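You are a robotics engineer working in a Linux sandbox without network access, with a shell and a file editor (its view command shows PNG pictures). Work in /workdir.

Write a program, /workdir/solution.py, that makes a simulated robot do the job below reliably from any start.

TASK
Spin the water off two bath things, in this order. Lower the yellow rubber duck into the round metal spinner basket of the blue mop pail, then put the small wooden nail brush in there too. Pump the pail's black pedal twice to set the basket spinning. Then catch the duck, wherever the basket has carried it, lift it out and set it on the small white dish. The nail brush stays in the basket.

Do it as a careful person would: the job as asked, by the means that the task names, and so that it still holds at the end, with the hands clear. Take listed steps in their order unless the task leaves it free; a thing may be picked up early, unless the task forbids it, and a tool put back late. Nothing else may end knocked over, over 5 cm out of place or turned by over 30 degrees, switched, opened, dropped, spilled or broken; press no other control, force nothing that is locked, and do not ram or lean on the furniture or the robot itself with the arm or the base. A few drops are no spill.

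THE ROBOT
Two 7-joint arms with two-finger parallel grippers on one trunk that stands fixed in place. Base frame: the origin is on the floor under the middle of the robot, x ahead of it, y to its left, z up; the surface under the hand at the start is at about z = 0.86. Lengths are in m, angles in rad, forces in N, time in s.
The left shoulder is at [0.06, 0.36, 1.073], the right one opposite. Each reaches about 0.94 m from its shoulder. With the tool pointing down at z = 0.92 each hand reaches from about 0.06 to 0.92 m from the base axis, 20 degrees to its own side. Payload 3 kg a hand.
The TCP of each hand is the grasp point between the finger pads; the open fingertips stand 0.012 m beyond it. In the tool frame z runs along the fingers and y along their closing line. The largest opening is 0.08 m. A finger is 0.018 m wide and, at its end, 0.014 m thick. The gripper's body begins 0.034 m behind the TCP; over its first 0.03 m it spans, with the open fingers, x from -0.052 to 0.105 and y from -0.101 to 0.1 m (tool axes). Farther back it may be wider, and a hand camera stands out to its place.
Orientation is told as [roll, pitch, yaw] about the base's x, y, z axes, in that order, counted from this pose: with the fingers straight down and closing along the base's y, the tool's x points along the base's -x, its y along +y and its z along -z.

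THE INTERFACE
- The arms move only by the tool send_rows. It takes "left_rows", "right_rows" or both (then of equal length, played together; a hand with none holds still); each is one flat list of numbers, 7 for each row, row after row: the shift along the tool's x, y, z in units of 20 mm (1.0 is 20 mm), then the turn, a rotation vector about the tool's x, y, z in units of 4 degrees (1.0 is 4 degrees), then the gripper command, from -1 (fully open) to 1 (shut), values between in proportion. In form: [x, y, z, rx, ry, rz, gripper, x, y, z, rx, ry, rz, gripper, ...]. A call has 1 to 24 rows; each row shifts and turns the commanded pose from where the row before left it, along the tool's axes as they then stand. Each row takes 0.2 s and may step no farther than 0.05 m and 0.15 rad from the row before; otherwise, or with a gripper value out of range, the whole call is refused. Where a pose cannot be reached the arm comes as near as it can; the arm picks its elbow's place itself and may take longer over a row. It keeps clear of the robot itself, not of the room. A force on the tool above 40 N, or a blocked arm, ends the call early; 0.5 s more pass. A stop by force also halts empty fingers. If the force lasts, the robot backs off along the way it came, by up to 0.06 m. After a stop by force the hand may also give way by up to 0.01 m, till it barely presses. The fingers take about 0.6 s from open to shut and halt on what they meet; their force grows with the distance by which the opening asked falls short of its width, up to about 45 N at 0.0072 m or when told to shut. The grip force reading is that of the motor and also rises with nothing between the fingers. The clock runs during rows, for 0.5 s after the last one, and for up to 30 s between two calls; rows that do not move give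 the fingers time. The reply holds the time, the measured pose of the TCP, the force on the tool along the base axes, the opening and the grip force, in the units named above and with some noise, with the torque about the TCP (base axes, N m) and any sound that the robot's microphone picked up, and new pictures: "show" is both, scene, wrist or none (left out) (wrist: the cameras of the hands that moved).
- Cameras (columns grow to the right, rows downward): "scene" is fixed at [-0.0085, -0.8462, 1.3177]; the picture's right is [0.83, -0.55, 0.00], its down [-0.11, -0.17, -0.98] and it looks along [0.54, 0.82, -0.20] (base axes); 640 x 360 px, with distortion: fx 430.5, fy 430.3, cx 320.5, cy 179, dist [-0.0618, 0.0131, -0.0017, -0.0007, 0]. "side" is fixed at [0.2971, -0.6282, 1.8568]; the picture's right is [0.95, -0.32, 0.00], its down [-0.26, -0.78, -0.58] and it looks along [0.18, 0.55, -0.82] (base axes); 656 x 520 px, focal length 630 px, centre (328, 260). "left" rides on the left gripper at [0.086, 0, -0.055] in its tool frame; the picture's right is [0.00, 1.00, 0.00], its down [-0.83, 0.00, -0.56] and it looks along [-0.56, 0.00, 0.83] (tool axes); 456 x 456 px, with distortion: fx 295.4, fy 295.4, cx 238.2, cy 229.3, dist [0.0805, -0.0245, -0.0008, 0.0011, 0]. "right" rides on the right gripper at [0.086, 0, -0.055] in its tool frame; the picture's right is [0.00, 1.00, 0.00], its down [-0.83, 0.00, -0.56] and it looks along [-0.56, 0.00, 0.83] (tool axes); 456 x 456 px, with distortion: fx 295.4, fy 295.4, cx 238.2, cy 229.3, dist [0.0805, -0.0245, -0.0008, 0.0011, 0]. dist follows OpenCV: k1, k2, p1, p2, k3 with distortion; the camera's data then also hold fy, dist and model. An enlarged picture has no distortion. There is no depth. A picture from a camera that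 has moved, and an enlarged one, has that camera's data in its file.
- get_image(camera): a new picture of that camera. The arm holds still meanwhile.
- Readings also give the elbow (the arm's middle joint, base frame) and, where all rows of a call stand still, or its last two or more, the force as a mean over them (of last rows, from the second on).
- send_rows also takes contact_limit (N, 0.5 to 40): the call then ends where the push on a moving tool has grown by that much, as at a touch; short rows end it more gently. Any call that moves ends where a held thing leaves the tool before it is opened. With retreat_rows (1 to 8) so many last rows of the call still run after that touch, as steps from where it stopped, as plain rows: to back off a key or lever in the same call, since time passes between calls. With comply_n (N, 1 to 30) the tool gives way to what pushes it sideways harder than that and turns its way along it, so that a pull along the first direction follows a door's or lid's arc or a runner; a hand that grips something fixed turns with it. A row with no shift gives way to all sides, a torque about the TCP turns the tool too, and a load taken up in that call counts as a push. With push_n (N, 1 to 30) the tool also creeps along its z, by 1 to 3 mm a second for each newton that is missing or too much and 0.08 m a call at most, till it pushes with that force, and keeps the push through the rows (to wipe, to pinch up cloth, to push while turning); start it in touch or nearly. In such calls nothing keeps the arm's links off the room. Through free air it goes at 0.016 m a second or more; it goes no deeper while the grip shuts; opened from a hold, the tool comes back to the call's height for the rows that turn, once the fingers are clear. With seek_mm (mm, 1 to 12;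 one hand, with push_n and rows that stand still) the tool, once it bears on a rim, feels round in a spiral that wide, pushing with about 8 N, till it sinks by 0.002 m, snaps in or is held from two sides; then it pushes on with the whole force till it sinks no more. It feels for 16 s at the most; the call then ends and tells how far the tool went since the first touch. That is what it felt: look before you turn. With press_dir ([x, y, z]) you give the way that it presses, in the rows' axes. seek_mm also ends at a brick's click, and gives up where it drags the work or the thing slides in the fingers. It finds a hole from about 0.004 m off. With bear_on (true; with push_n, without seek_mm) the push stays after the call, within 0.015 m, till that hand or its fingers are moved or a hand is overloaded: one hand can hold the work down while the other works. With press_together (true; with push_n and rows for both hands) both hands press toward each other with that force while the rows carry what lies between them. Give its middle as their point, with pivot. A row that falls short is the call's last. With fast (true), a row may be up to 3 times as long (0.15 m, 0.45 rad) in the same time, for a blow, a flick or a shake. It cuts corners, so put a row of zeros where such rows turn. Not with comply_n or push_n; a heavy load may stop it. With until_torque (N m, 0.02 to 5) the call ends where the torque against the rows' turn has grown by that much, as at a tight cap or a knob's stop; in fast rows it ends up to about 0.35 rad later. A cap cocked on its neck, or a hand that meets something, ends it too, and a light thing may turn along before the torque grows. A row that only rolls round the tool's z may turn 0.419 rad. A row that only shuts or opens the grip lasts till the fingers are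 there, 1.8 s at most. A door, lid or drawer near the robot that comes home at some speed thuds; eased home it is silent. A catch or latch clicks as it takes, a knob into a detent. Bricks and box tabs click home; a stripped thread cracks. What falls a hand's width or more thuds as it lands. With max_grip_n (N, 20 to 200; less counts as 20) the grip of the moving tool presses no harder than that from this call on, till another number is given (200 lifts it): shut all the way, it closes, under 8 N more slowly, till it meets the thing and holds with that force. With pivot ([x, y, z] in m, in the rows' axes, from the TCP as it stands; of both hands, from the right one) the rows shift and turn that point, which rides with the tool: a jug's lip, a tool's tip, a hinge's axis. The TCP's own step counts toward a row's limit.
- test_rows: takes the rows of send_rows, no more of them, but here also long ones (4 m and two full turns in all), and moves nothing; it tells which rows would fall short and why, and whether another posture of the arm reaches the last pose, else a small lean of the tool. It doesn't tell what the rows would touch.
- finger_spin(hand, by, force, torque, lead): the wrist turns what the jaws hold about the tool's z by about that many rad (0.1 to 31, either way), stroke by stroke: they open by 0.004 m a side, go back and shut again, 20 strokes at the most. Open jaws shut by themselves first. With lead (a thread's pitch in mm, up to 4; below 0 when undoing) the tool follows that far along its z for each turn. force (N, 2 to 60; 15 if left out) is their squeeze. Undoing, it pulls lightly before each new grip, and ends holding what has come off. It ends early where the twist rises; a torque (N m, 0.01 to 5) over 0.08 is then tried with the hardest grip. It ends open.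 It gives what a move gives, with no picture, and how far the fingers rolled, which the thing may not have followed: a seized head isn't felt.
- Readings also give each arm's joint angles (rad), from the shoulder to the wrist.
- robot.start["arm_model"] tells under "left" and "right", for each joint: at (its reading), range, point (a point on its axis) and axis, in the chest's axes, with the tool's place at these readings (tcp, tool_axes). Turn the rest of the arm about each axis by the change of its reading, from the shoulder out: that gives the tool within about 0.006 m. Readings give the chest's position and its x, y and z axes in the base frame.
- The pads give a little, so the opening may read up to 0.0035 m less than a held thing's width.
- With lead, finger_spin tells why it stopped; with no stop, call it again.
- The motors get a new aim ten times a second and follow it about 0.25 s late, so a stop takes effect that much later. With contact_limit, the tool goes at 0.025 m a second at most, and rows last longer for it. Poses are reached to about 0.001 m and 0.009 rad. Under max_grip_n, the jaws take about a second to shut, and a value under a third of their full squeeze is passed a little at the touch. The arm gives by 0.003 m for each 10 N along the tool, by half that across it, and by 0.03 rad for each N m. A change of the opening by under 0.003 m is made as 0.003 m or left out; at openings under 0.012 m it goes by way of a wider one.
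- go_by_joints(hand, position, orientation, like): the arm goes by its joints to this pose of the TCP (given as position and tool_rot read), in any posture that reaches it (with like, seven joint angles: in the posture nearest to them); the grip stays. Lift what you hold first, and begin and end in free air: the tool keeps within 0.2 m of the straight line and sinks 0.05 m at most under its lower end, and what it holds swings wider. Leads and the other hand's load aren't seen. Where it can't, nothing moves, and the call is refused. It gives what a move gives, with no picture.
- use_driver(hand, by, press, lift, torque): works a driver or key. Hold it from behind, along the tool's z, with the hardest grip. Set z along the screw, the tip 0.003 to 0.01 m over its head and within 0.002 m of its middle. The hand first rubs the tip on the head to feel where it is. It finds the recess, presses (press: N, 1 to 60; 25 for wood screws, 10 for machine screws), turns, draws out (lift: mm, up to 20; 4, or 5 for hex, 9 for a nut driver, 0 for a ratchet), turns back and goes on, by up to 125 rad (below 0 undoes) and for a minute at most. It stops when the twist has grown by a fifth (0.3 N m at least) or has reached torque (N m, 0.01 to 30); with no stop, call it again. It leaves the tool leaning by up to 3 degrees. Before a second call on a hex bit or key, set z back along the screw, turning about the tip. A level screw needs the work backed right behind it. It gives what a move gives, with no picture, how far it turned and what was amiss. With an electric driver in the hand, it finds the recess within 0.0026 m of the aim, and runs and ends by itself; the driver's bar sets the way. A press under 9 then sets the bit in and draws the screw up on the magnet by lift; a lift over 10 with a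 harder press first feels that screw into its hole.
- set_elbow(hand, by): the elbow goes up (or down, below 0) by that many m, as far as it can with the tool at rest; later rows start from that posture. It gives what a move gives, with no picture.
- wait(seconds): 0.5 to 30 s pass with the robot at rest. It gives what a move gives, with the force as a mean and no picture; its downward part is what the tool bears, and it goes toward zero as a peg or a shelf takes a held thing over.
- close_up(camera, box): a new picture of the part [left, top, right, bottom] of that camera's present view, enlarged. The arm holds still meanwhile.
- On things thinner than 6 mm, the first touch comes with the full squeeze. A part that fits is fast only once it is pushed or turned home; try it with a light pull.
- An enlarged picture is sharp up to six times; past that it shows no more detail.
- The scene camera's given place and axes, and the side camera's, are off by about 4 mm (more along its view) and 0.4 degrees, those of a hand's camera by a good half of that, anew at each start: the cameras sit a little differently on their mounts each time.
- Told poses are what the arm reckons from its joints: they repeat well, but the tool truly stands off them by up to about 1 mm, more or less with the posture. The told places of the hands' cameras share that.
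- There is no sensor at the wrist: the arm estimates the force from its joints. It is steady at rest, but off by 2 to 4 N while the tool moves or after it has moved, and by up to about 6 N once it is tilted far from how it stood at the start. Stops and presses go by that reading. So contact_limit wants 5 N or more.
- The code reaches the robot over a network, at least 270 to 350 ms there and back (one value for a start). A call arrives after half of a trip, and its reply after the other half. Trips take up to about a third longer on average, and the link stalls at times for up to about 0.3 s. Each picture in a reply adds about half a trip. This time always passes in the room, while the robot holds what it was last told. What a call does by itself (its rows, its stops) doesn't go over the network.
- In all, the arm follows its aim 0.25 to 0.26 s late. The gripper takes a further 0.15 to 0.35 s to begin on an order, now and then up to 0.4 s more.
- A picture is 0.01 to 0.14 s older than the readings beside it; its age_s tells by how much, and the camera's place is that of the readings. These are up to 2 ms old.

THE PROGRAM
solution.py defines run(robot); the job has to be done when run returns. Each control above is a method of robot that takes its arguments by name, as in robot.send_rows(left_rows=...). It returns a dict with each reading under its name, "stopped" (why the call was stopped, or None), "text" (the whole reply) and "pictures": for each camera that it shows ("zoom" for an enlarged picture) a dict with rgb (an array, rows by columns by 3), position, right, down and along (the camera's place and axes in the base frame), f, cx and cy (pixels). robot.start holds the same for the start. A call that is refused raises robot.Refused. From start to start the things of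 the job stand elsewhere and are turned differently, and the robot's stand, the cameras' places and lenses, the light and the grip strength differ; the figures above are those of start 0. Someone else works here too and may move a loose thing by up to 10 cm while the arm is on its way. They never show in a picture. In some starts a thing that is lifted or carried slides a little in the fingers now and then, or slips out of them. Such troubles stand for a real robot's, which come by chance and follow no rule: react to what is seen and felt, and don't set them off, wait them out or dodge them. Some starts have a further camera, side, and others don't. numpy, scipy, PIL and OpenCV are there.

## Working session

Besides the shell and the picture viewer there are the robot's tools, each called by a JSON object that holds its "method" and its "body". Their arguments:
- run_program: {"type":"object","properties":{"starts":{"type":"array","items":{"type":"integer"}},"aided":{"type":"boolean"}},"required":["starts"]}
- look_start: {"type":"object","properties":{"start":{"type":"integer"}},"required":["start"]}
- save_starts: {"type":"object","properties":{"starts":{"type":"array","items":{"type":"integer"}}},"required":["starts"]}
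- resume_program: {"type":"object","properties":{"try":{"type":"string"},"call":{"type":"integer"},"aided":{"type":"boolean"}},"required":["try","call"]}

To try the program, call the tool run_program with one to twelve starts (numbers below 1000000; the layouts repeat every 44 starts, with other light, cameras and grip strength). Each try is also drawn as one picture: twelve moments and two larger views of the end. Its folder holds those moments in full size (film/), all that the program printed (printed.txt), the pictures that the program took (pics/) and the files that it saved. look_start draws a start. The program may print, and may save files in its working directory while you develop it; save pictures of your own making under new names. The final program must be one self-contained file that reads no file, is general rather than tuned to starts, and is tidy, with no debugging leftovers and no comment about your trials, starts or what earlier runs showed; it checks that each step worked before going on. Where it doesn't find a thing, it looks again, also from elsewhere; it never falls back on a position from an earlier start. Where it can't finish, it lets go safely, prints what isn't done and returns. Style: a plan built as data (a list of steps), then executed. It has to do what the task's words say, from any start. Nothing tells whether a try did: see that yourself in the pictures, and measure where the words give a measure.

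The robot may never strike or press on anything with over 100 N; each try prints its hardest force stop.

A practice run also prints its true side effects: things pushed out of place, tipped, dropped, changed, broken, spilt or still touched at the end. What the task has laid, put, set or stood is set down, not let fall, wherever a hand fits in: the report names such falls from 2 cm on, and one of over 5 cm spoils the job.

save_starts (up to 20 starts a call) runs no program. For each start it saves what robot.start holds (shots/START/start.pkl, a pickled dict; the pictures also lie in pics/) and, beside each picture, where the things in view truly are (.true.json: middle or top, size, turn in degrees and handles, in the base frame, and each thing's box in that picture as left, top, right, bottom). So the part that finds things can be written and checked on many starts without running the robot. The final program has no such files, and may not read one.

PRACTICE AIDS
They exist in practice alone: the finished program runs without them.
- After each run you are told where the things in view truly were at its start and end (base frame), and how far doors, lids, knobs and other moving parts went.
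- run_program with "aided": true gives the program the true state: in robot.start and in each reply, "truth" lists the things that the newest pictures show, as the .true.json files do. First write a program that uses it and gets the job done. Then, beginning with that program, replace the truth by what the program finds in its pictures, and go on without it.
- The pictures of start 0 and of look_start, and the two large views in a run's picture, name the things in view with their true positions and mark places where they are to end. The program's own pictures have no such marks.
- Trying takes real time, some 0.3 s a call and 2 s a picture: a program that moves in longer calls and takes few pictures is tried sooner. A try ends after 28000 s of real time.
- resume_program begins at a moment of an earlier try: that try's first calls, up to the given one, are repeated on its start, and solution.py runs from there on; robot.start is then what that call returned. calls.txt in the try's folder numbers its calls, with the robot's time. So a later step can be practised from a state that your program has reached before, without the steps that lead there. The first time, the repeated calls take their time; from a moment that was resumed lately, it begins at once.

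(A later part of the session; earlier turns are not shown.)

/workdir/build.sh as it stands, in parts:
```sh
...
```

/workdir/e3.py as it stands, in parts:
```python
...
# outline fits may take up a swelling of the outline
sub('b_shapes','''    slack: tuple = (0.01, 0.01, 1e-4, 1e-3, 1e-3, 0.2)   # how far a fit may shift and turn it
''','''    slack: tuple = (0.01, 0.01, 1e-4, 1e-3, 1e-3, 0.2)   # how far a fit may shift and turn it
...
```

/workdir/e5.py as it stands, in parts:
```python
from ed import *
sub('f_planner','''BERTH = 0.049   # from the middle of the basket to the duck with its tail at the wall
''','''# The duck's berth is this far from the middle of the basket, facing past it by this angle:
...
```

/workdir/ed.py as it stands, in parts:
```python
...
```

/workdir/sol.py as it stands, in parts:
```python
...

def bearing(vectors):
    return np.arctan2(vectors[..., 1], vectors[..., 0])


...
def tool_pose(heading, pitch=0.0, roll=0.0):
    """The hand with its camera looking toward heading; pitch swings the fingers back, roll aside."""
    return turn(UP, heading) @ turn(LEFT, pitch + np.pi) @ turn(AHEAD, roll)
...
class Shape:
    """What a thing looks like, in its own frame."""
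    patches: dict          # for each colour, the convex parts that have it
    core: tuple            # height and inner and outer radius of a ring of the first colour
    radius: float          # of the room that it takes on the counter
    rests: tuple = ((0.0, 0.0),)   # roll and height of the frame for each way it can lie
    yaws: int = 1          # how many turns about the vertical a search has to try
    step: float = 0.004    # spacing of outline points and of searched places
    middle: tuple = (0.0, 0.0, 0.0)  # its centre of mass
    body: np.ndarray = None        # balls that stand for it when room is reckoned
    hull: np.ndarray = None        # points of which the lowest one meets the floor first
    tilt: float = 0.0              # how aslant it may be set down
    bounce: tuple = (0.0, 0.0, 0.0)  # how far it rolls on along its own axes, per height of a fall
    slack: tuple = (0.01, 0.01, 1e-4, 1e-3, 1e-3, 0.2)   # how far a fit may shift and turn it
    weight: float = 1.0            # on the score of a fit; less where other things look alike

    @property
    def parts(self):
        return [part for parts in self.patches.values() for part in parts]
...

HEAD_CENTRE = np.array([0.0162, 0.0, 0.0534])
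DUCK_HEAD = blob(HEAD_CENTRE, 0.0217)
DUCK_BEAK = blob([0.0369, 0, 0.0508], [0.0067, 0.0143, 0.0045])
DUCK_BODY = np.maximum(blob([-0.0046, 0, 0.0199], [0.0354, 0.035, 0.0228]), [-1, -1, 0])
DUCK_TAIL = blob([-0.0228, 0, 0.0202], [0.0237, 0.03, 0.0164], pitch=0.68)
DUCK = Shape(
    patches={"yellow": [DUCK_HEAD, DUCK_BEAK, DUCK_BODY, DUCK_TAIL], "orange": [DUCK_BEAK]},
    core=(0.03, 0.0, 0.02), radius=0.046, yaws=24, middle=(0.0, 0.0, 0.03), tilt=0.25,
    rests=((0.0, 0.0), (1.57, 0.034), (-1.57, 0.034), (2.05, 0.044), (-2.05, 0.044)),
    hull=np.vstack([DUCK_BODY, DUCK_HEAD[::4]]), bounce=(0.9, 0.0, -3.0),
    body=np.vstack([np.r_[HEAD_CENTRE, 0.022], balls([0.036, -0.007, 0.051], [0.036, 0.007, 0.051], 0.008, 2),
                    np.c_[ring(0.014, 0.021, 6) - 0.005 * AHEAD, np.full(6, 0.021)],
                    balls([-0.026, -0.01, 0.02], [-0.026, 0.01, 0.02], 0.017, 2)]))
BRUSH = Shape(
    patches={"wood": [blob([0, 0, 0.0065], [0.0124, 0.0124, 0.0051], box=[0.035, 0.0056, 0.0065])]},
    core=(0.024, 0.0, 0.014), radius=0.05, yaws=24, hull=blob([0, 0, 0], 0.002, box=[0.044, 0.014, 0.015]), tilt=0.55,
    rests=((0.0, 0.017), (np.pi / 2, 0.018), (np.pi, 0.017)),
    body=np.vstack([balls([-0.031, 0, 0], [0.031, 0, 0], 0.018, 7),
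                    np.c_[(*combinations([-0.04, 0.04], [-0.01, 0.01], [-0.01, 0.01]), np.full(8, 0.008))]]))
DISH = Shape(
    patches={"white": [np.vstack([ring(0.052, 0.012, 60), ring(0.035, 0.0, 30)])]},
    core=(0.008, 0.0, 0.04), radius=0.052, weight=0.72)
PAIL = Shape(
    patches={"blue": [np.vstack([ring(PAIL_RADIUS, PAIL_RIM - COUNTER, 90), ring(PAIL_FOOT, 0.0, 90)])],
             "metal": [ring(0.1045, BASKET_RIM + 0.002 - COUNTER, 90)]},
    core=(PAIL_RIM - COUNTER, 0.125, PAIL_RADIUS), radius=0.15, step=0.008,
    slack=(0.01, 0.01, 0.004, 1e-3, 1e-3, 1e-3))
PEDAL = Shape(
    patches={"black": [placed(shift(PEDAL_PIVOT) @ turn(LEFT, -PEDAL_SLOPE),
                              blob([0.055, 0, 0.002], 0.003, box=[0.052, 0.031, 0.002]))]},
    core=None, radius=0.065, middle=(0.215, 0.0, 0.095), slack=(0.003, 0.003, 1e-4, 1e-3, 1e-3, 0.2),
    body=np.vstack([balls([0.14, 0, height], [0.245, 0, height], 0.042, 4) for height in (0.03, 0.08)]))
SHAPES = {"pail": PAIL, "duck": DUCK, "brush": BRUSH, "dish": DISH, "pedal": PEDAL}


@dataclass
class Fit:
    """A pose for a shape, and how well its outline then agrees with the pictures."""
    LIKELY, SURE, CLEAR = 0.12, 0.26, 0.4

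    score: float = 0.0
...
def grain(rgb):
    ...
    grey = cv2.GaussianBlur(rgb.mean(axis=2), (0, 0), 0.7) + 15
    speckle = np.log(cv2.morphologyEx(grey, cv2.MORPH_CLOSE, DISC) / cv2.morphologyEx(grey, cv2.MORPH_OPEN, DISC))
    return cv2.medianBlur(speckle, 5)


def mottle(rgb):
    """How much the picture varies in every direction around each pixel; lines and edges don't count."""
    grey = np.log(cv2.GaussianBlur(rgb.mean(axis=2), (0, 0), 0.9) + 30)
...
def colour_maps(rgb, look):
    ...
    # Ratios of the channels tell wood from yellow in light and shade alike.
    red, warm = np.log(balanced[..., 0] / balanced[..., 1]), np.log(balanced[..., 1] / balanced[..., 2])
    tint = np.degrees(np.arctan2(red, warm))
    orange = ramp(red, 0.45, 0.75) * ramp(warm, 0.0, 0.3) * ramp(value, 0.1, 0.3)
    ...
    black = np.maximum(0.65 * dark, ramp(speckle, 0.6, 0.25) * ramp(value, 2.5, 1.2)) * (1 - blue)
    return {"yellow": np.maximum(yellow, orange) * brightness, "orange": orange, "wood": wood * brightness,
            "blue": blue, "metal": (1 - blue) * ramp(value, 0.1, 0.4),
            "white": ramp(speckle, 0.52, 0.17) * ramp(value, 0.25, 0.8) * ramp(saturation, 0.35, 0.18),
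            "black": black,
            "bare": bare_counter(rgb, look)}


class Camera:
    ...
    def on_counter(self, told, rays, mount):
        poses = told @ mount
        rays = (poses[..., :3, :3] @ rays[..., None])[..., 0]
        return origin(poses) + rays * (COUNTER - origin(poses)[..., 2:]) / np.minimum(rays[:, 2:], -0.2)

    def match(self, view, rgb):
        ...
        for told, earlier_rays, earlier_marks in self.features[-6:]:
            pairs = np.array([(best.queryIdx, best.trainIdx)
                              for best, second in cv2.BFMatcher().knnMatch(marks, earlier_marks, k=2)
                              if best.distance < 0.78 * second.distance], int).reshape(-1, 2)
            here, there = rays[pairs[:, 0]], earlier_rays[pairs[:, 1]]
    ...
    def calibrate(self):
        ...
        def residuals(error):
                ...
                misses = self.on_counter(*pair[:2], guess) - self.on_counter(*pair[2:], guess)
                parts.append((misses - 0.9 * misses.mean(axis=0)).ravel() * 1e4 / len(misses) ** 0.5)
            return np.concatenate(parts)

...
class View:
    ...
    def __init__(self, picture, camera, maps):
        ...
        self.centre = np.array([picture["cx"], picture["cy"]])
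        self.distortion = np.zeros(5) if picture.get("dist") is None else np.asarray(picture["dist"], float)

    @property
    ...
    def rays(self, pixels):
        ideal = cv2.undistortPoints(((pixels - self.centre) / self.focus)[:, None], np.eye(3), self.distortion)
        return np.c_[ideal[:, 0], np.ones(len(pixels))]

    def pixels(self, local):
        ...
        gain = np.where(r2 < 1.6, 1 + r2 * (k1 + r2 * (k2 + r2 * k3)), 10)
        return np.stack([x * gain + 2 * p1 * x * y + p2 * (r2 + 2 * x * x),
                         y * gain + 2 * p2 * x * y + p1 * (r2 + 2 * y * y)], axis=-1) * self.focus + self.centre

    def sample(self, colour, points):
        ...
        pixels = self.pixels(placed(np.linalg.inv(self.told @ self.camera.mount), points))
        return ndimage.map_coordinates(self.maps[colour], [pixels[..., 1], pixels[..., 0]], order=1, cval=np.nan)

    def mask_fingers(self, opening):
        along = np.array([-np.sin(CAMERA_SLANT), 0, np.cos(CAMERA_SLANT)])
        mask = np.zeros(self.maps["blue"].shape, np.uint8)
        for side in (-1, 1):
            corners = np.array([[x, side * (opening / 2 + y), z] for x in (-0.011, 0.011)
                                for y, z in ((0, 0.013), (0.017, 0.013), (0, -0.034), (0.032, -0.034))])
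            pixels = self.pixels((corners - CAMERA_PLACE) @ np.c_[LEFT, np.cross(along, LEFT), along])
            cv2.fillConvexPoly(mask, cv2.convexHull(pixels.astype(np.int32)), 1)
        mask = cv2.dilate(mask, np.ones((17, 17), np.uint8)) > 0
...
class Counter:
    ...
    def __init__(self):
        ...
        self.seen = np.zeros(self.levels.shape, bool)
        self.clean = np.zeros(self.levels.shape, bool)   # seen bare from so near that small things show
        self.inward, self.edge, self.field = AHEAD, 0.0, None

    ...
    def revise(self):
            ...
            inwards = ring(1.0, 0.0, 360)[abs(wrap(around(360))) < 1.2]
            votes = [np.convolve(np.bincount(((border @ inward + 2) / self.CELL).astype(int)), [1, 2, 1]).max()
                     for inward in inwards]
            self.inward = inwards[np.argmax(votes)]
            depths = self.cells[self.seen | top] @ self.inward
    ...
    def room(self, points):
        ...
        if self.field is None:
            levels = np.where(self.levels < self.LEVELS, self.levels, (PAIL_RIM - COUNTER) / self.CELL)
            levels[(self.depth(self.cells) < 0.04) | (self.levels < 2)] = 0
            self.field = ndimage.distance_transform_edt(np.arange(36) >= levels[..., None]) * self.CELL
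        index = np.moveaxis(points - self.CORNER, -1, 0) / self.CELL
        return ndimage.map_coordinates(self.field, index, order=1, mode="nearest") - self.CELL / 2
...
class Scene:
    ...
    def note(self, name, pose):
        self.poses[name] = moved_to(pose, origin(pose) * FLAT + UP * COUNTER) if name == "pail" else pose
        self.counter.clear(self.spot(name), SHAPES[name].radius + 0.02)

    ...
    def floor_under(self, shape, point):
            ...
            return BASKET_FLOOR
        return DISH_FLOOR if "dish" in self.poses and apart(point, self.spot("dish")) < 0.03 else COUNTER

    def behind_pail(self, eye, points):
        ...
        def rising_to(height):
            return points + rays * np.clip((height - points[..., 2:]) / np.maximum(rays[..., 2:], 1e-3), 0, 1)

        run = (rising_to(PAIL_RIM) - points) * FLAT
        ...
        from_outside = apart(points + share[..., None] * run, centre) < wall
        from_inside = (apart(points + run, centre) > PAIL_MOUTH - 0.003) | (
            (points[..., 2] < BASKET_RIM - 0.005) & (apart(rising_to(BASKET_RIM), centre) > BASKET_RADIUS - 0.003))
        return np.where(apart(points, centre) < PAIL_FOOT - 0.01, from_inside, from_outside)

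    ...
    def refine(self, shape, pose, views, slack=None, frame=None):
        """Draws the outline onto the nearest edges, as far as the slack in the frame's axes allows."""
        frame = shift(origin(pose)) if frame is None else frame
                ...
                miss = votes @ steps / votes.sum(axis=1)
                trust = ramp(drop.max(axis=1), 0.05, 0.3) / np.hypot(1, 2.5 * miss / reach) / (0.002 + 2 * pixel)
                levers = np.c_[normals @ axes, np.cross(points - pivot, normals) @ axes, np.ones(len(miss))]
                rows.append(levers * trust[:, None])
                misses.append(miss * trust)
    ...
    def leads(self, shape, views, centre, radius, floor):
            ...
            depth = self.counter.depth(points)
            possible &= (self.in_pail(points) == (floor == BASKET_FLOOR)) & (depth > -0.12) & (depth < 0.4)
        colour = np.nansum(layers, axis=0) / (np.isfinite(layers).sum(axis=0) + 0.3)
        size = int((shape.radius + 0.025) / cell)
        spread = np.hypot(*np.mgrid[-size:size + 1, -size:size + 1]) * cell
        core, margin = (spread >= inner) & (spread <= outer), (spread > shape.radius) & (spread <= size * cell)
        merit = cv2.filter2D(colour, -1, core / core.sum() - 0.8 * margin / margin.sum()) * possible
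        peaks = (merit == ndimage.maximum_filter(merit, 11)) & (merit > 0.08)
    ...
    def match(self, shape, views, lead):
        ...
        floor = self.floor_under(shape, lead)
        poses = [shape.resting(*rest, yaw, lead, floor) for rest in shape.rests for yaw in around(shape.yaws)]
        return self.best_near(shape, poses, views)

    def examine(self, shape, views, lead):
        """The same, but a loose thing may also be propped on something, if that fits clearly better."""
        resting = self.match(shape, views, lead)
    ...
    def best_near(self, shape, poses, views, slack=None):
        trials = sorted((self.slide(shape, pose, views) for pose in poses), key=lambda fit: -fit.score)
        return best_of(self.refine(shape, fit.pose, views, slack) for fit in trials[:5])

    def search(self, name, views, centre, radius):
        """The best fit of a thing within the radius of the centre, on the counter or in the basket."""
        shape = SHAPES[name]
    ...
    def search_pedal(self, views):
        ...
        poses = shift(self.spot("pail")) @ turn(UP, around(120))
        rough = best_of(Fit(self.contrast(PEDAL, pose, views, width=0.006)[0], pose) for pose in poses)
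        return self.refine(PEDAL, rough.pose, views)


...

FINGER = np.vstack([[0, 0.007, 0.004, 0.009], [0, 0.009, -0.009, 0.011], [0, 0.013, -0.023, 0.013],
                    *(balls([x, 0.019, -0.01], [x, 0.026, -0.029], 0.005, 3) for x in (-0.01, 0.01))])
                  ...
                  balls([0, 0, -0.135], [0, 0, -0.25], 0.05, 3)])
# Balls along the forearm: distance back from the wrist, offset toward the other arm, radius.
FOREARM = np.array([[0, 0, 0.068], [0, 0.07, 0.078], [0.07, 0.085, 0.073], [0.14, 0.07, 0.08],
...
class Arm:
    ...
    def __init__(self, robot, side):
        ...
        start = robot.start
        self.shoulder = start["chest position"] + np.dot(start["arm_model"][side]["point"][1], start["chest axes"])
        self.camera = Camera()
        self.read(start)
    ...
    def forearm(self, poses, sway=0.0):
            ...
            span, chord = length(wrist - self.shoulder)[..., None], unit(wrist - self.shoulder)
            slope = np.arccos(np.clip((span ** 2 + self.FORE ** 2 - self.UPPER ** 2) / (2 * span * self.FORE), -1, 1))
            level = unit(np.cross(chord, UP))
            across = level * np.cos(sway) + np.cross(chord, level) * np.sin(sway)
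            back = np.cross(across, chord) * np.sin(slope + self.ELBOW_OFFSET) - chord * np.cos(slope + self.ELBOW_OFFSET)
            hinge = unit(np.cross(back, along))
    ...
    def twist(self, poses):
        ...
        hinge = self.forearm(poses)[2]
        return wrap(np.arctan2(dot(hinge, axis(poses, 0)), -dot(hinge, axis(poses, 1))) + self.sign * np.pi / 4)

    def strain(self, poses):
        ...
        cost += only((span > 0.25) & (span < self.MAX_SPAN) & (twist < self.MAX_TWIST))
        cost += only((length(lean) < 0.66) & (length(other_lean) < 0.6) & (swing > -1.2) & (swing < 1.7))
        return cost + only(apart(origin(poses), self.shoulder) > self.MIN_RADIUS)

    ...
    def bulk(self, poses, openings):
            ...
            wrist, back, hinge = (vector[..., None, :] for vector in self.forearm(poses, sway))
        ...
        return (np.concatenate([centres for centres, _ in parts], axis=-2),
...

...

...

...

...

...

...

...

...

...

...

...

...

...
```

```bash
cd /workdir && cp sol.py sol_pre.py && cat > /tmp/e.py <<'E'
from ed import *
def S(f,*pairs):
    for a,b in zip(pairs[::2],pairs[1::2]):sub(f,a,b)
S('a_geometry',
'"""The hand with its camera looking toward heading; pitch swings the fingers back, roll aside."""',
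'"""The hand with its camera toward heading; pitch swings the fingers back, roll aside."""')
between('b_shapes','HEAD_CENTRE = ','SHAPES = ','''HEAD_CENTRE = np.array([0.0162, 0.0, 0.0534])
DUCK_HEAD = blob(HEAD_CENTRE, 0.0217)
DUCK_BEAK = blob([0.0369, 0, 0.0508], [0.0067, 0.0143, 0.0045])
DUCK_BODY = np.maximum(blob([-0.0046, 0, 0.0199], [0.0354, 0.035, 0.0228]), [-1, -1, 0])
DUCK_TAIL = blob([-0.0228, 0, 0.0202], [0.0237, 0.03, 0.0164], pitch=0.68)
DUCK = Shape(
    patches={"yellow": [DUCK_HEAD, DUCK_BEAK, DUCK_BODY, DUCK_TAIL], "orange": [DUCK_BEAK]},
    core=(0.03, 0.0, 0.02), radius=0.046, yaws=24, middle=(0.0, 0.0, 0.03), tilt=0.25,
    rests=((0.0, 0.0), (1.57, 0.034), (-1.57, 0.034), (2.05, 0.044), (-2.05, 0.044)),
    hull=np.vstack([DUCK_BODY, DUCK_HEAD[::4]]), bounce=(0.9, 0.0, -3.0),
    body=np.vstack([np.r_[HEAD_CENTRE, 0.022],
                    balls([0.036, -0.007, 0.051], [0.036, 0.007, 0.051], 0.008, 2),
                    np.c_[ring(0.014, 0.021, 6) - 0.005 * AHEAD, np.full(6, 0.021)],
                    balls([-0.026, -0.01, 0.02], [-0.026, 0.01, 0.02], 0.017, 2)]))

BRUSH_BACK = blob([0, 0, 0.0065], [0.0124, 0.0124, 0.0051], box=[0.035, 0.0056, 0.0065])
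BRUSH_CORNERS = np.column_stack(combinations([-0.04, 0.04], [-0.01, 0.01], [-0.01, 0.01]))
BRUSH = Shape(
    patches={"wood": [BRUSH_BACK]}, core=(0.024, 0.0, 0.014), radius=0.05, yaws=24, tilt=0.55,
    rests=((0.0, 0.017), (np.pi / 2, 0.018), (np.pi, 0.017)),
    hull=blob([0, 0, 0], 0.002, box=[0.044, 0.014, 0.015]),
    body=np.vstack([balls([-0.031, 0, 0], [0.031, 0, 0], 0.018, 7),
                    np.c_[BRUSH_CORNERS, np.full(8, 0.008)]]))

DISH = Shape(
    patches={"white": [np.vstack([ring(0.052, 0.012, 60), ring(0.035, 0.0, 30)])]},
    core=(0.008, 0.0, 0.04), radius=0.052, weight=0.72)

PAIL_WALL = np.vstack([ring(PAIL_RADIUS, PAIL_RIM - COUNTER, 90), ring(PAIL_FOOT, 0.0, 90)])
PAIL = Shape(
    patches={"blue": [PAIL_WALL], "metal": [ring(0.1045, BASKET_RIM + 0.002 - COUNTER, 90)]},
    core=(PAIL_RIM - COUNTER, 0.125, PAIL_RADIUS), radius=0.15, step=0.008,
    slack=(0.01, 0.01, 0.004, 1e-3, 1e-3, 1e-3))

PEDAL_PLATE = blob([0.055, 0, 0.002], 0.003, box=[0.052, 0.031, 0.002])
PEDAL = Shape(
    patches={"black": [placed(shift(PEDAL_PIVOT) @ turn(LEFT, -PEDAL_SLOPE), PEDAL_PLATE)]},
    core=None, radius=0.065, middle=(0.215, 0.0, 0.095),
    slack=(0.003, 0.003, 1e-4, 1e-3, 1e-3, 0.2),
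    body=np.vstack([balls([0.14, 0, z], [0.245, 0, z], 0.042, 4) for z in (0.03, 0.08)]))

''')
between('b_shapes','    patches: dict','    @property\n    def parts','''    patches: dict            # for each colour, the convex parts that have it
    core: tuple              # height and inner and outer radius of a ring of the first colour
    radius: float            # of the room that it takes on the counter
    yaws: int = 1            # how many turns about the vertical a search has to try
    step: float = 0.004      # spacing of outline points and of searched places
    weight: float = 1.0      # on the score of a fit; less where other things look alike
    tilt: float = 0.0        # how aslant it may be set down
    body: np.ndarray = None  # balls that stand for it when room is reckoned
    hull: np.ndarray = None  # points of which the lowest one meets the floor first
    rests: tuple = ((0.0, 0.0),)     # roll and height of the frame for each way it can lie
    middle: tuple = (0.0, 0.0, 0.0)  # its centre of mass
    bounce: tuple = (0.0, 0.0, 0.0)  # how far it rolls on along its own axes, per height of a fall
    slack: tuple = (0.01, 0.01, 1e-4, 1e-3, 1e-3, 0.2)  # how far a fit may shift and turn it

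''')
S('c_views',
'''    speckle = np.log(cv2.morphologyEx(grey, cv2.MORPH_CLOSE, DISC) / cv2.morphologyEx(grey, cv2.MORPH_OPEN, DISC))
    return cv2.medianBlur(speckle, 5)
''','''    high, low = (cv2.morphologyEx(grey, kind, DISC) for kind in (cv2.MORPH_CLOSE, cv2.MORPH_OPEN))
    return cv2.medianBlur(np.log(high / low), 5)
''',
'How much the picture varies in every direction around each pixel; lines and edges don\'t count.','How much the picture varies all round each pixel; lines and edges don\'t count.',
'''    red, warm = np.log(balanced[..., 0] / balanced[..., 1]), np.log(balanced[..., 1] / balanced[..., 2])
''','''    red, warm = cv2.split(np.log(balanced[..., :2] / balanced[..., 1:]))
''',
'''    return {"yellow": np.maximum(yellow, orange) * brightness, "orange": orange, "wood": wood * brightness,
            "blue": blue, "metal": (1 - blue) * ramp(value, 0.1, 0.4),
            "white": ramp(speckle, 0.52, 0.17) * ramp(value, 0.25, 0.8) * ramp(saturation, 0.35, 0.18),
            "black": black,
            "bare": bare_counter(rgb, look)}
''','''    white = ramp(speckle, 0.52, 0.17) * ramp(value, 0.25, 0.8) * ramp(saturation, 0.35, 0.18)
    return {"yellow": np.maximum(yellow, orange) * brightness, "orange": orange,
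            "wood": wood * brightness, "blue": blue, "metal": (1 - blue) * ramp(value, 0.1, 0.4),
            "white": white, "black": black, "bare": bare_counter(rgb, look)}
''',
'''        poses = told @ mount
        rays = (poses[..., :3, :3] @ rays[..., None])[..., 0]
        return origin(poses) + rays * (COUNTER - origin(poses)[..., 2:]) / np.minimum(rays[:, 2:], -0.2)
''','''        """Where rays from the camera meet the counter."""
        pose = told @ mount
        eye, rays = origin(pose), rays @ pose[:3, :3].T
        return eye + rays * (COUNTER - eye[2]) / np.minimum(rays[:, 2:], -0.2)
''',
'''            pairs = np.array([(best.queryIdx, best.trainIdx)
                              for best, second in cv2.BFMatcher().knnMatch(marks, earlier_marks, k=2)
''','''            nearest = cv2.BFMatcher().knnMatch(marks, earlier_marks, k=2)
            pairs = np.array([(best.queryIdx, best.trainIdx) for best, second in nearest
''',
'''                parts.append((misses - 0.9 * misses.mean(axis=0)).ravel() * 1e4 / len(misses) ** 0.5)
''','''                misses -= 0.9 * misses.mean(axis=0)
                parts.append(misses.ravel() * 1e4 / len(misses) ** 0.5)
''',
'''        self.distortion = np.zeros(5) if picture.get("dist") is None else np.asarray(picture["dist"], float)
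''','''        distortion = picture.get("dist")
        self.distortion = np.zeros(5) if distortion is None else np.asarray(distortion, float)
''',
'''        ideal = cv2.undistortPoints(((pixels - self.centre) / self.focus)[:, None], np.eye(3), self.distortion)
''','''        bent = (pixels - self.centre) / self.focus
        ideal = cv2.undistortPoints(bent[:, None], np.eye(3), self.distortion)
''',
'''        return np.stack([x * gain + 2 * p1 * x * y + p2 * (r2 + 2 * x * x),
                         y * gain + 2 * p2 * x * y + p1 * (r2 + 2 * y * y)], axis=-1) * self.focus + self.centre
''','''        bent = np.stack([x * gain + 2 * p1 * x * y + p2 * (r2 + 2 * x * x),
                         y * gain + 2 * p2 * x * y + p1 * (r2 + 2 * y * y)], axis=-1)
        return bent * self.focus + self.centre
''',
'''        return ndimage.map_coordinates(self.maps[colour], [pixels[..., 1], pixels[..., 0]], order=1, cval=np.nan)
''','''        index = [pixels[..., 1], pixels[..., 0]]
        return ndimage.map_coordinates(self.maps[colour], index, order=1, cval=np.nan)
''',
'''        mask = np.zeros(self.maps["blue"].shape, np.uint8)
        for side in (-1, 1):
            corners = np.array([[x, side * (opening / 2 + y), z] for x in (-0.011, 0.011)
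                                for y, z in ((0, 0.013), (0.017, 0.013), (0, -0.034), (0.032, -0.034))])
            pixels = self.pixels((corners - CAMERA_PLACE) @ np.c_[LEFT, np.cross(along, LEFT), along])
''','''        axes = np.c_[LEFT, np.cross(along, LEFT), along]
        profile = ((0, 0.013), (0.017, 0.013), (0, -0.034), (0.032, -0.034))
        mask = np.zeros(self.maps["blue"].shape, np.uint8)
        for side in (-1, 1):
            corners = [[x, side * (opening / 2 + y), z] for x in (-0.011, 0.011) for y, z in profile]
            pixels = self.pixels((corners - CAMERA_PLACE) @ axes)
'''.replace("            corners = [[x, side * (opening / 2 + y), z] for x in (-0.011, 0.011) for y, z in profile]\n","            corners = [[x, side * (opening / 2 + y), z]\n                       for x in (-0.011, 0.011) for y, z in profile]\n"))
S('d_scene',
'''        self.clean = np.zeros(self.levels.shape, bool)   # seen bare from so near that small things show
''','''        self.clean = self.seen.copy()   # seen bare from so near that small things show
''',
'''            votes = [np.convolve(np.bincount(((border @ inward + 2) / self.CELL).astype(int)), [1, 2, 1]).max()
                     for inward in inwards]
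''','''            lines = ((inwards @ border.T + 2) / self.CELL).astype(int)
            votes = [np.convolve(np.bincount(line), [1, 2, 1]).max() for line in lines]
''',
'''            levels = np.where(self.levels < self.LEVELS, self.levels, (PAIL_RIM - COUNTER) / self.CELL)
''','''            tall = (PAIL_RIM - COUNTER) / self.CELL
            levels = np.where(self.levels < self.LEVELS, self.levels, tall)
''',
'''            self.field = ndimage.distance_transform_edt(np.arange(36) >= levels[..., None]) * self.CELL
''','''            free = np.arange(36) >= levels[..., None]
            self.field = ndimage.distance_transform_edt(free) * self.CELL
''',
'''        self.poses[name] = moved_to(pose, origin(pose) * FLAT + UP * COUNTER) if name == "pail" else pose
''','''        if name == "pail":
            pose = moved_to(pose, at_height(origin(pose), COUNTER))
        self.poses[name] = pose
''',
'''        return DISH_FLOOR if "dish" in self.poses and apart(point, self.spot("dish")) < 0.03 else COUNTER
''','''        on_dish = "dish" in self.poses and apart(point, self.spot("dish")) < 0.03
        return DISH_FLOOR if on_dish else COUNTER
''',
'''            return points + rays * np.clip((height - points[..., 2:]) / np.maximum(rays[..., 2:], 1e-3), 0, 1)
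''','''            rise = (height - points[..., 2:]) / np.maximum(rays[..., 2:], 1e-3)
            return points + rays * np.clip(rise, 0, 1)
''',
'''        from_inside = (apart(points + run, centre) > PAIL_MOUTH - 0.003) | (
            (points[..., 2] < BASKET_RIM - 0.005) & (apart(rising_to(BASKET_RIM), centre) > BASKET_RADIUS - 0.003))
''','''        by_basket = apart(rising_to(BASKET_RIM), centre) > BASKET_RADIUS - 0.003
        by_basket &= points[..., 2] < BASKET_RIM - 0.005
        from_inside = by_basket | (apart(points + run, centre) > PAIL_MOUTH - 0.003)
''',
'Draws the outline onto the nearest edges, as far as the slack in the frame\'s axes allows.','Draws the outline onto the nearest edges, within the slack in the frame\'s axes.',
'''                trust = ramp(drop.max(axis=1), 0.05, 0.3) / np.hypot(1, 2.5 * miss / reach) / (0.002 + 2 * pixel)
                levers = np.c_[normals @ axes, np.cross(points - pivot, normals) @ axes, np.ones(len(miss))]
''','''                doubt = np.hypot(1, 2.5 * miss / reach) * (0.002 + 2 * pixel)
                trust = ramp(drop.max(axis=1), 0.05, 0.3) / doubt
                moments = np.cross(points - pivot, normals)
                levers = np.c_[normals @ axes, moments @ axes, np.ones(len(miss))]
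''',
'''            possible &= (self.in_pail(points) == (floor == BASKET_FLOOR)) & (depth > -0.12) & (depth < 0.4)
''','''            possible &= (depth > -0.12) & (depth < 0.4)
            possible &= self.in_pail(points) == (floor == BASKET_FLOOR)
''',
'''        core, margin = (spread >= inner) & (spread <= outer), (spread > shape.radius) & (spread <= size * cell)
''','''        core = (spread >= inner) & (spread <= outer)
        margin = (spread > shape.radius) & (spread <= size * cell)
''',
'''        poses = [shape.resting(*rest, yaw, lead, floor) for rest in shape.rests for yaw in around(shape.yaws)]
''','''        poses = [shape.resting(*rest, yaw, lead, floor)
                 for rest in shape.rests for yaw in around(shape.yaws)]
''',
'The same, but a loose thing may also be propped on something, if that fits clearly better.','The same, but a loose thing may be propped on something, if that fits clearly better.',
'''        trials = sorted((self.slide(shape, pose, views) for pose in poses), key=lambda fit: -fit.score)
''','''        trials = [self.slide(shape, pose, views) for pose in poses]
        trials.sort(key=lambda fit: -fit.score)
''',
'The best fit of a thing within the radius of the centre, on the counter or in the basket.','The best fit of a thing around the centre, on the counter or in the basket.',
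'''        rough = best_of(Fit(self.contrast(PEDAL, pose, views, width=0.006)[0], pose) for pose in poses)
        return self.refine(PEDAL, rough.pose, views)
''','''        rough = max(poses, key=lambda pose: self.contrast(PEDAL, pose, views, width=0.006)[0])
        return self.refine(PEDAL, rough, views)
''')
sub('a_geometry','def bearing(vectors):','''def at_height(points, height):
    return points * FLAT + UP * height


def bearing(vectors):''')
between('e_arm','FINGER = ','# Balls along','''# Balls that cover a finger and the hand, in the tool's frame.
FINGER = np.vstack([
    [0, 0.007, 0.004, 0.009], [0, 0.009, -0.009, 0.011], [0, 0.013, -0.023, 0.013],
    *(balls([x, 0.019, -0.01], [x, 0.026, -0.029], 0.005, 3) for x in (-0.01, 0.01))])
PALM = np.vstack([balls([x, -0.093, -0.042], [x, 0.093, -0.042], 0.008, 11) for x in (-0.01, 0.01)])
HAND = np.vstack([
    PALM, *(balls([x, -0.088, -0.06], [x, 0.088, -0.06], 0.013, 7) for x in (-0.016, 0.016)),
    balls([0, -0.072, -0.09], [0, 0.072, -0.09], 0.028, 5),
    balls([0.05, 0, -0.075], [0.09, 0, -0.065], 0.022, 3),
    balls([-0.037, -0.012, -0.062], [-0.037, 0.012, -0.062], 0.018, 2),
    balls([0, 0, -0.135], [0, 0, -0.25], 0.05, 3)])
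''')
S('e_arm',
'''        self.shoulder = start["chest position"] + np.dot(start["arm_model"][side]["point"][1], start["chest axes"])
''','''        shoulder = start["arm_model"][side]["point"][1]
        self.shoulder = start["chest position"] + np.dot(shoulder, start["chest axes"])
''',
'''            slope = np.arccos(np.clip((span ** 2 + self.FORE ** 2 - self.UPPER ** 2) / (2 * span * self.FORE), -1, 1))
''','''            cosine = (span ** 2 + self.FORE ** 2 - self.UPPER ** 2) / (2 * span * self.FORE)
            slope = np.arccos(np.clip(cosine, -1, 1)) + self.ELBOW_OFFSET
''',
'''np.sin(slope + self.ELBOW_OFFSET) - chord * np.cos(slope + self.ELBOW_OFFSET)''','''np.sin(slope) - chord * np.cos(slope)''',
'''        return wrap(np.arctan2(dot(hinge, axis(poses, 0)), -dot(hinge, axis(poses, 1))) + self.sign * np.pi / 4)
''','''        angle = np.arctan2(dot(hinge, axis(poses, 0)), -dot(hinge, axis(poses, 1)))
        return wrap(angle + self.sign * np.pi / 4)
''',
'''        cost += only((length(lean) < 0.66) & (length(other_lean) < 0.6) & (swing > -1.2) & (swing < 1.7))
''','''        cost += only((length(lean) < 0.66) & (length(other_lean) < 0.6))
        cost += only((swing > -1.2) & (swing < 1.7))
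''',
'''            parts.append((wrist + back * FOREARM[:, :1] + self.sign * hinge * FOREARM[:, 1:2], FOREARM))
''','''            centres = wrist + back * FOREARM[:, :1] + self.sign * hinge * FOREARM[:, 1:2]
            parts.append((centres, FOREARM))
''',
'''        return self.opening == 0 and self.width > 0.025 and self.reply[self.side + "_grip_force"] > 6
''','''        force = self.reply[self.side + "_grip_force"]
        return self.opening == 0 and self.width > 0.025 and force > 6
''',
'''        picture = self.reply.get("pictures", {}).get(self.side) or self.robot.get_image(camera=self.side)["pictures"][self.side]
''','''        picture = self.reply.get("pictures", {}).get(self.side)
        if picture is None:
            picture = self.robot.get_image(camera=self.side)["pictures"][self.side]
''',
'Plays rows through the poses, then rests for some rows; tells whether the tool got there.','Plays rows through the poses and rests for some rows; tells if the tool got there.',
'''                rows.append([*(step @ here[:3, :3] / count / 0.02), *(spin / count / np.radians(4)), grip])
''','''                change = np.r_[step @ here[:3, :3] / 0.02, spin / np.radians(4)] / count
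                rows.append([*change, grip])
''',
'''            call = {key: value for key, value in options.items() if key != "show" or last == len(rows)}
            call[self.side + "_rows"] = [float(number) for row in rows[first:last] for number in row]
''','''            call = {**options, self.side + "_rows": np.ravel(rows[first:last]).tolist()}
            if last < len(rows):
                call.pop("show", None)
''',
'''        positions = mix[:, :3] + unit(spokes) * np.maximum(self.MIN_RADIUS - length(spokes), 0)[:, None]
        return self.eased(shift(positions) @ turn(mix[:, 3:6]) @ tool_pose(bearing(spokes) + mix[:, 6]))
''','''        detour = unit(spokes) * np.maximum(self.MIN_RADIUS - length(spokes), 0)[:, None]
        tools = turn(mix[:, 3:6]) @ tool_pose(bearing(spokes) + mix[:, 6])
        return self.eased(shift(mix[:, :3] + detour) @ tools)
''',
'''        spot = (self.shoulder + 0.36 * axis(turn(UP, outward), 0)) * FLAT + UP * (TRAVEL_HEIGHT + 0.06)
''','''        spot = at_height(self.shoulder + 0.36 * axis(turn(UP, outward), 0), TRAVEL_HEIGHT + 0.06)
''')
S('f_planner',
'''    by_head = (abs(closing[:, 2]) < 0.32 + 0.14 * closing[:, 1] ** 2) & (approach[:, 2] < (0.5 if lying else -0.8))
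''','''    by_head = abs(closing[:, 2]) < 0.32 + 0.14 * closing[:, 1] ** 2
    by_head &= approach[:, 2] < (0.5 if lying else -0.8)
''',
'A cost for balls that come close to anything but the named thing; infinite where they touch.','A cost for balls that come near anything but the named thing; infinite if they touch.',
'''            return only(gap > least - leeway) + 10 * (gap < least) + (np.maximum(ample - gap, 0) / ample) ** 2
''','''            nearness = np.maximum(ample - gap, 0) / ample
            return only(gap > least - leeway) + 10 * (gap < least) + nearness ** 2
''',
'''        inside, over = BASKET_RADIUS - spoke, height - BASKET_RIM
        basket = np.where(spoke < PAIL_FOOT, np.hypot(np.maximum(inside, 0), np.maximum(over, 0)), 1.0)
''','''        inside, over = np.maximum(BASKET_RADIUS - spoke, 0), np.maximum(height - BASKET_RIM, 0)
        basket = np.where(spoke < PAIL_FOOT, np.hypot(inside, over), 1.0)
''',
'''            gaps = cdist(placed(self.scene.poses[other], body[:, :3]), centres.reshape(-1, 3)) - body[:, 3:]
''','''            points = placed(self.scene.poses[other], body[:, :3])
            gaps = cdist(points, centres.reshape(-1, 3)) - body[:, 3:]
''',
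'The tightness for the arm and its load on the way down to these poses, up to the limits.','The tightness for the arm and its load on the way down to the poses, up to the limits.',
'''            total = self.tightness(centres, radii, name) + only(lowest > 0.008) + ramp(lowest, 0.02, 0)
''','''            total = self.tightness(centres, radii, name)
            total += only(lowest > 0.008) + ramp(lowest, 0.02, 0)
''',
'''            costs += 3 * ramp(length(origin(tools) - origin(pose)), 0.06, 0.02) * ramp(dot(axis(tools, 0), axis(pose, 0)), 0.6, 1)
''','''            near = ramp(length(origin(tools) - origin(pose)), 0.06, 0.02)
            costs += 3 * near * ramp(dot(axis(tools, 0), axis(pose, 0)), 0.6, 1)
''',
'''        costs = ramp(counter.depth(ends), 0.16, 0.02) + 0.5 * ramp(apart(ends, self.scene.spot("pail")), 0.2, 0.14)
''','''        costs = ramp(counter.depth(ends), 0.16, 0.02)
        costs += 0.5 * ramp(apart(ends, self.scene.spot("pail")), 0.2, 0.14)
''',
'''        angle, aside, depth = combinations(HEADINGS, [0.2, 0.22, 0.245, 0.27, 0.31], [0.12, 0.145, 0.17])
        spots = pail + np.outer(aside, along) + np.outer(depth - counter.depth(pail), counter.inward)
        ends = moved_to(turn(UP, angle) @ start, spots * FLAT + UP * origin(start)[2])
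''','''        depths = np.array([0.12, 0.145, 0.17]) - counter.depth(pail)
        angle, aside, back = combinations(HEADINGS, [0.2, 0.22, 0.245, 0.27, 0.31], depths)
        spots = pail + np.outer(aside, along) + np.outer(back, counter.inward)
        ends = moved_to(turn(UP, angle) @ start, at_height(spots, origin(start)[2]))
''',
'''        costs = 3 * apart(origin(ends), pail) + 0.08 * abs(arm.twist(ends) - arm.twist(start)) + 0.2 * arm.strain(ends)
''','''        costs = 3 * apart(origin(ends), pail) + 0.2 * arm.strain(ends)
        costs += 0.08 * abs(arm.twist(ends) - arm.twist(start))
''',
'''            costs += 0.7 * self.hazard(SHAPES[name], tools @ held) + only(abs(arm.twist(tools)) < arm.MAX_TWIST)
''','''            costs += 0.7 * self.hazard(SHAPES[name], tools @ held)
            costs += only(abs(arm.twist(tools)) < arm.MAX_TWIST)
''',
'The legs of a way that brings a load to above the goal, high only to pass the pail\'s rim.','The legs of a way that brings a load above the goal, high only over the pail\'s rim.',
'''        low_goal, outset, finish = self.above(goal, LOW_CARRY), [], []
        if on_counter(arm.pose):
            start = self.above(arm.pose, COUNTER + LOW_CARRY - placed(arm.pose @ held, SHAPES[name].hull)[:, 2].min())
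            limit = 0.4 + min(self.crowding(arm, start[None], arm.width, name, held)[0], 1.1)
            direct = [start, *arm.route(start, low_goal)]
            if on_counter(goal) and self.crowding(arm, np.array(direct), arm.width, name, held).max() < limit:
''','''        def tightest(poses):
            return self.crowding(arm, np.array(poses), arm.width, name, held).max()

        low_goal, outset, finish = self.above(goal, LOW_CARRY), [], []
        if on_counter(arm.pose):
            underside = placed(arm.pose @ held, SHAPES[name].hull)[:, 2].min()
            start = self.above(arm.pose, COUNTER + LOW_CARRY - underside)
            limit = 0.4 + min(tightest([start]), 1.1)
            direct = [start, *arm.route(start, low_goal)]
            if on_counter(goal) and tightest(direct) < limit:
''',
'''min(self.crowding(arm, low_goal[None], arm.width, name, held)[0], 1.1)''','''min(tightest([low_goal]), 1.1)''',
'''        aloft = [*up, up[-1], *arm.route(up[-1], via), *arm.route(via, down[0]), *arm.eased(np.array(down))]
''','''        across = [*arm.route(up[-1], via), *arm.route(via, down[0])]
        aloft = [*up, up[-1], *across, *arm.eased(np.array(down))]
''',
'From where to look at the target: steeply, unhindered, and otherwise than the earlier poses.','From where to look at the target: steeply, unhindered, and unlike the earlier poses.',
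'''        tools = moved_to(tools, (target - eyes - back[:, None] * axis(turn(UP, heading), 0)) * FLAT + UP * TRAVEL_HEIGHT)
''','''        spots = target - eyes - back[:, None] * axis(turn(UP, heading), 0)
        tools = moved_to(tools, at_height(spots, TRAVEL_HEIGHT))
''',
'''        costs = 1.5 * abs(slant - 0.27) + only((depth(origin(tools) - 0.25 * axis(tools, 2)) < 0.29) & (depth(eyes) < 0.4))
        costs += 3 * self.scene.behind_pail(eyes[:, None], target + ring(0.06, 0.0, 12)).mean(axis=1)
''','''        costs = only((depth(origin(tools) - 0.25 * axis(tools, 2)) < 0.29) & (depth(eyes) < 0.4))
        hidden = self.scene.behind_pail(eyes[:, None], target + ring(0.06, 0.0, 12))
        costs += 1.5 * abs(slant - 0.27) + 3 * hidden.mean(axis=1)
''',
'''            totals = costs + 0.2 * arm.strain(tools) + 0.12 * abs(arm.twist(tools) - arm.twist(arm.pose)) + 1.3 * rank
''','''            turning = abs(arm.twist(tools) - arm.twist(arm.pose))
            totals = costs + 0.2 * arm.strain(tools) + 0.12 * turning + 1.3 * rank
''',
'Where a thing from the source can wait on the counter for an arm, each place with a cost.','Places on the counter where a thing from the source can wait for an arm, and costs.',
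'''        for index, duck in enumerate(middle @ turn(UP, around(12) + np.pi) @ shift(-DUCK_OFFSET * AHEAD)):
''','''        ducks = middle @ turn(UP, around(12) + np.pi) @ shift(-DUCK_OFFSET * AHEAD)
        for index, duck in enumerate(ducks):
''',
'''        heading, pitch, spot = combinations(HEADINGS, np.flatnonzero(pitch_costs < bound), np.arange(len(spots)))
''','''        pitches = np.flatnonzero(pitch_costs < bound)
        heading, pitch, spot = combinations(HEADINGS, pitches, np.arange(len(spots)))
''',
'''            tools = shift(goal * FLAT + placed(turn(UP, heading), spots[spot][:, None])[:, 0]) @ tools
''','''            offsets = placed(turn(UP, heading), spots[spot][:, None])[:, 0]
            tools = shift(goal * FLAT + offsets) @ tools
''',
'# Tail to the wall: the spin then leaves its head near the middle, and the brush has room.','# Tail to the wall: the spin leaves its head near the middle, and the brush has room.',
'''            costs += 200 * abs(apart(centres, goal) - DUCK_OFFSET) + askew + 6 * ramp(askew, 0.2, 0.9)
            costs += np.interp(bearing(centres - goal), around(12), self.hindrance, period=2 * np.pi)
''','''            costs += askew + 6 * ramp(askew, 0.2, 0.9)
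            costs += 200 * abs(apart(centres, goal) - DUCK_OFFSET)
            side = bearing(centres - goal)
            costs += np.interp(side, around(12), self.hindrance, period=2 * np.pi)
''',
'''        best, cost = cheapest(costs, lambda some, limits: self.crowding(arm, tools[some], opening, name, held, limits), bound)
''','''
        def crowding(some, limits):
            return self.crowding(arm, tools[some], opening, name, held, limits)

        best, cost = cheapest(costs, crowding, bound)
''',
'''        ranked = [(grip.cost + hanging(SHAPES[name], grip.held, floor)[1].min(), grip) for grip in self.grips(name)]
''','''        ranked = [(grip.cost + hanging(SHAPES[name], grip.held, floor)[1].min(), grip)
                  for grip in self.grips(name)]
''',
'''        for onward in sorted(self.arms, key=lambda arm: apart(arm.shoulder, self.scene.spot(place))):
''','''        goal = self.scene.spot(place)
        for onward in sorted(self.arms, key=lambda arm: apart(arm.shoulder, goal)):
''',
'''                    second, second_grip, _ = self.transfer(name, place, bound=least - bother - first)
                if second_grip or not move[0]:
''','''                    second, regrip, _ = self.transfer(name, place, bound=least - bother - first)
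                if regrip or not move[0]:
''',
'shift(self.scene.spot("pail") * FLAT + UP * BASKET_FLOOR)','shift(at_height(self.scene.spot("pail"), BASKET_FLOOR))')
S('g_job',
'''        self.start_views += [Camera().view(picture, overview=True)
                             for name, picture in robot.start["pictures"].items() if name in ("scene", "side")]
''','''        for name, picture in robot.start["pictures"].items():
            if name in ("scene", "side"):
                self.start_views.append(Camera().view(picture, overview=True))
''',
'Feels its way down to a height above the pose; a touch before that is a setback, but for some slack.','Feels its way down to a height above the pose; a touch well before that is a setback.',
'''        arms = [arm] if arm else [self.arm] if self.load else sorted(self.arms, key=lambda each: each is not self.arm)
        choice = self.planner.outlook(target, arms, [pose for aim, pose in self.outlooks[-3:] if apart(aim, target) < 0.1])
''','''        arms = [arm] if arm else sorted(self.arms, key=lambda each: each is not self.arm)
        earlier = [pose for aim, pose in self.outlooks[-3:] if apart(aim, target) < 0.1]
        choice = self.planner.outlook(target, arms[:1] if self.load else arms, earlier)
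''',
'''        """What to look at for a thing that may be at the point: all of the basket, if it is in there."""
        if name == "pail" or (name in GRIPS and self.scene.in_pail(point)):
            return (point if name == "pail" else self.scene.spot("pail")) * FLAT + UP * BASKET_FLOOR
        return point * FLAT + UP * (COUNTER + 0.02)
''','''        """What to look at for a thing at the point: all of the basket, if it is in there."""
        if name in GRIPS and self.scene.in_pail(point):
            return at_height(self.scene.spot("pail"), BASKET_FLOOR)
        return at_height(point, BASKET_FLOOR if name == "pail" else COUNTER + 0.02)
''',
'''        target = min(places[~self.scene.in_pail(places)], key=lambda place: abs(apart(place, arm.shoulder) - 0.55))
''','''        places = places[~self.scene.in_pail(places)]
        target = places[abs(apart(places, arm.shoulder) - 0.55).argmin()]
''',
'''            target = PEDAL.centre(guess.pose) if guess.likely else self.scene.spot("pail") + 0.22 * side + 0.1 * UP
            views = self.sights(target, 2)
''','''            beside = self.scene.spot("pail") + 0.22 * side + 0.1 * UP
            views = self.sights(PEDAL.centre(guess.pose) if guess.likely else beside, 2)
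''',
'''            return [pedal_tools(self.scene.poses["pedal"], press.tool, share * PEDAL_TRAVEL) for share in shares]
''','''            pedal = self.scene.poses["pedal"]
            return [pedal_tools(pedal, press.tool, share * PEDAL_TRAVEL) for share in shares]
''')
E
python3 /tmp/e.py; ./build.sh; awk 'length>100 {print FILENAME":"FNR": "$0}' src/*.py; python3 -c "import sol"; wc -l sol.py; cat t12.py lib.py | head -60
```

```text
1778 sol.py
import sys,time,os,lib
from sol import *
class R:pass
starts=[int(x) for x in sys.argv[1:]] or sorted(int(x) for x in os.listdir('shots'))
for s in starts:
    d,t=lib.load(s);t0=time.time()
    if s%2:del d['pictures']['side']
    r=R();r.start=d;job=Job(r);sc=job.scene;views=job.start_views
    ax=np.array(t['pedal']['axis']);b=np.array(t['basket']['top'])
    out=f'{s:2d} edge {np.degrees(bearing(sc.counter.inward)-bearing(ax)):4.0f} {sc.counter.depth(b):.3f}'
    for name,key in(('pail','basket'),('dish','dish'),('brush','brush'),('duck','duck')):
        tp=np.array(t[key]['top' if name=='pail' else 'centre'])
        f=sc.search(name,views,np.array([0.4,0,0]) if name=='pail' else sc.spot('pail'),0.9);pose=f.pose
        if pose is None:out+=f' | {name} none';continue
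        if f.likely:sc.note(name,pose)
        out+=f' | {name} {f.score:.2f} {apart(origin(pose),tp)*1e3:6.1f}'
    f=sc.search_pedal(views);out+=f' | pedal {f.score:.2f} {np.degrees(wrap(bearing(axis(f.pose,0))-bearing(ax)+np.pi/2)):.1f}'
    print(out,f'{time.time()-t0:.1f}s',flush=True)
import pickle,json,cv2,numpy as np
def load(s):
    d=pickle.load(open(f'shots/{s}/start.pkl','rb'))
    t=json.load(open(f'shots/{s}/pics/000_left.true.json'))['things']
    return d,truth(t)
def truth(t):
    def g(n,k):
        l=[x for x in t if x['name']==n and k in x]
        return l[0] if l else None
    return dict(duck=g('rubber duck','yaw'),brush=g('nail brush','yaw'),dish=g('tablet dish','yaw'),basket=g('mop spinner basket','top'),pedal=g('mop pail pedal','pivot'),spin=g('mop spinner basket','now'))
def loadpic(path):
    c=json.load(open(path[:-4]+'.json'))
    c={k:(np.array(v) if isinstance(v,list) else v) for k,v in c.items()}
    c['rgb']=cv2.imread(path)[:,:,::-1].copy()
    return c
def proj(c,P):
    P=np.asarray(P,float)-c['position']
    z=P@c['along'];x=P@c['right']/z;y=P@c['down']/z
    k1,k2,p1,p2,k3=c.get('dist',np.zeros(5)) if c.get('dist') is not None else np.zeros(5)
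    r2=x*x+y*y;g=1+r2*(k1+r2*(k2+r2*k3))
    xd=x*g+2*p1*x*y+p2*(r2+2*x*x);yd=y*g+p1*(r2+2*y*y)+2*p2*x*y
    return np.stack([c['cx']+c['f']*xd,c['cy']+c.get('fy',c['f'])*yd],-1)
def rays(c,uv):
    uv=np.asarray(uv,float)
    xd=(uv[...,0]-c['cx'])/c['f'];yd=(uv[...,1]-c['cy'])/c.get('fy',c['f'])
    k1,k2,p1,p2,k3=c.get('dist',np.zeros(5)) if c.get('dist') is not None else np.zeros(5)
    x,y=xd,yd
    for _ in range(8):
        r2=x*x+y*y;g=1+r2*(k1+r2*(k2+r2*k3))
        x=(xd-2*p1*x*y-p2*(r2+2*x*x))/g;y=(yd-p1*(r2+2*y*y)-2*p2*x*y)/g
    d=x[...,None]*c['right']+y[...,None]*c['down']+c['along']
    return d/np.linalg.norm(d,axis=-1,keepdims=True)
def circle(c,r,z,n=90):
    a=np.linspace(0,2*np.pi,n,endpoint=False)
    return np.stack([c[0]+r*np.cos(a),c[1]+r*np.sin(a),np.full(n,z)],1)
def crop(c,P,half,k,marks=()):
    u=proj(c,P);x0=int(u[0]-half);y0=int(u[1]-half)
    M=np.array([[k,0,-k*x0+(k-1)/2],[0,k,-k*y0+(k-1)/2]],float)
    im=cv2.warpAffine(c['rgb'][:,:,::-1],M,(int(2*half*k),int(2*half*k)),flags=cv2.INTER_CUBIC)
    for pts,col in marks:
        for q in np.atleast_2d(proj(c,pts)):
            q=M[:,:2]@q+M[:,2]
```

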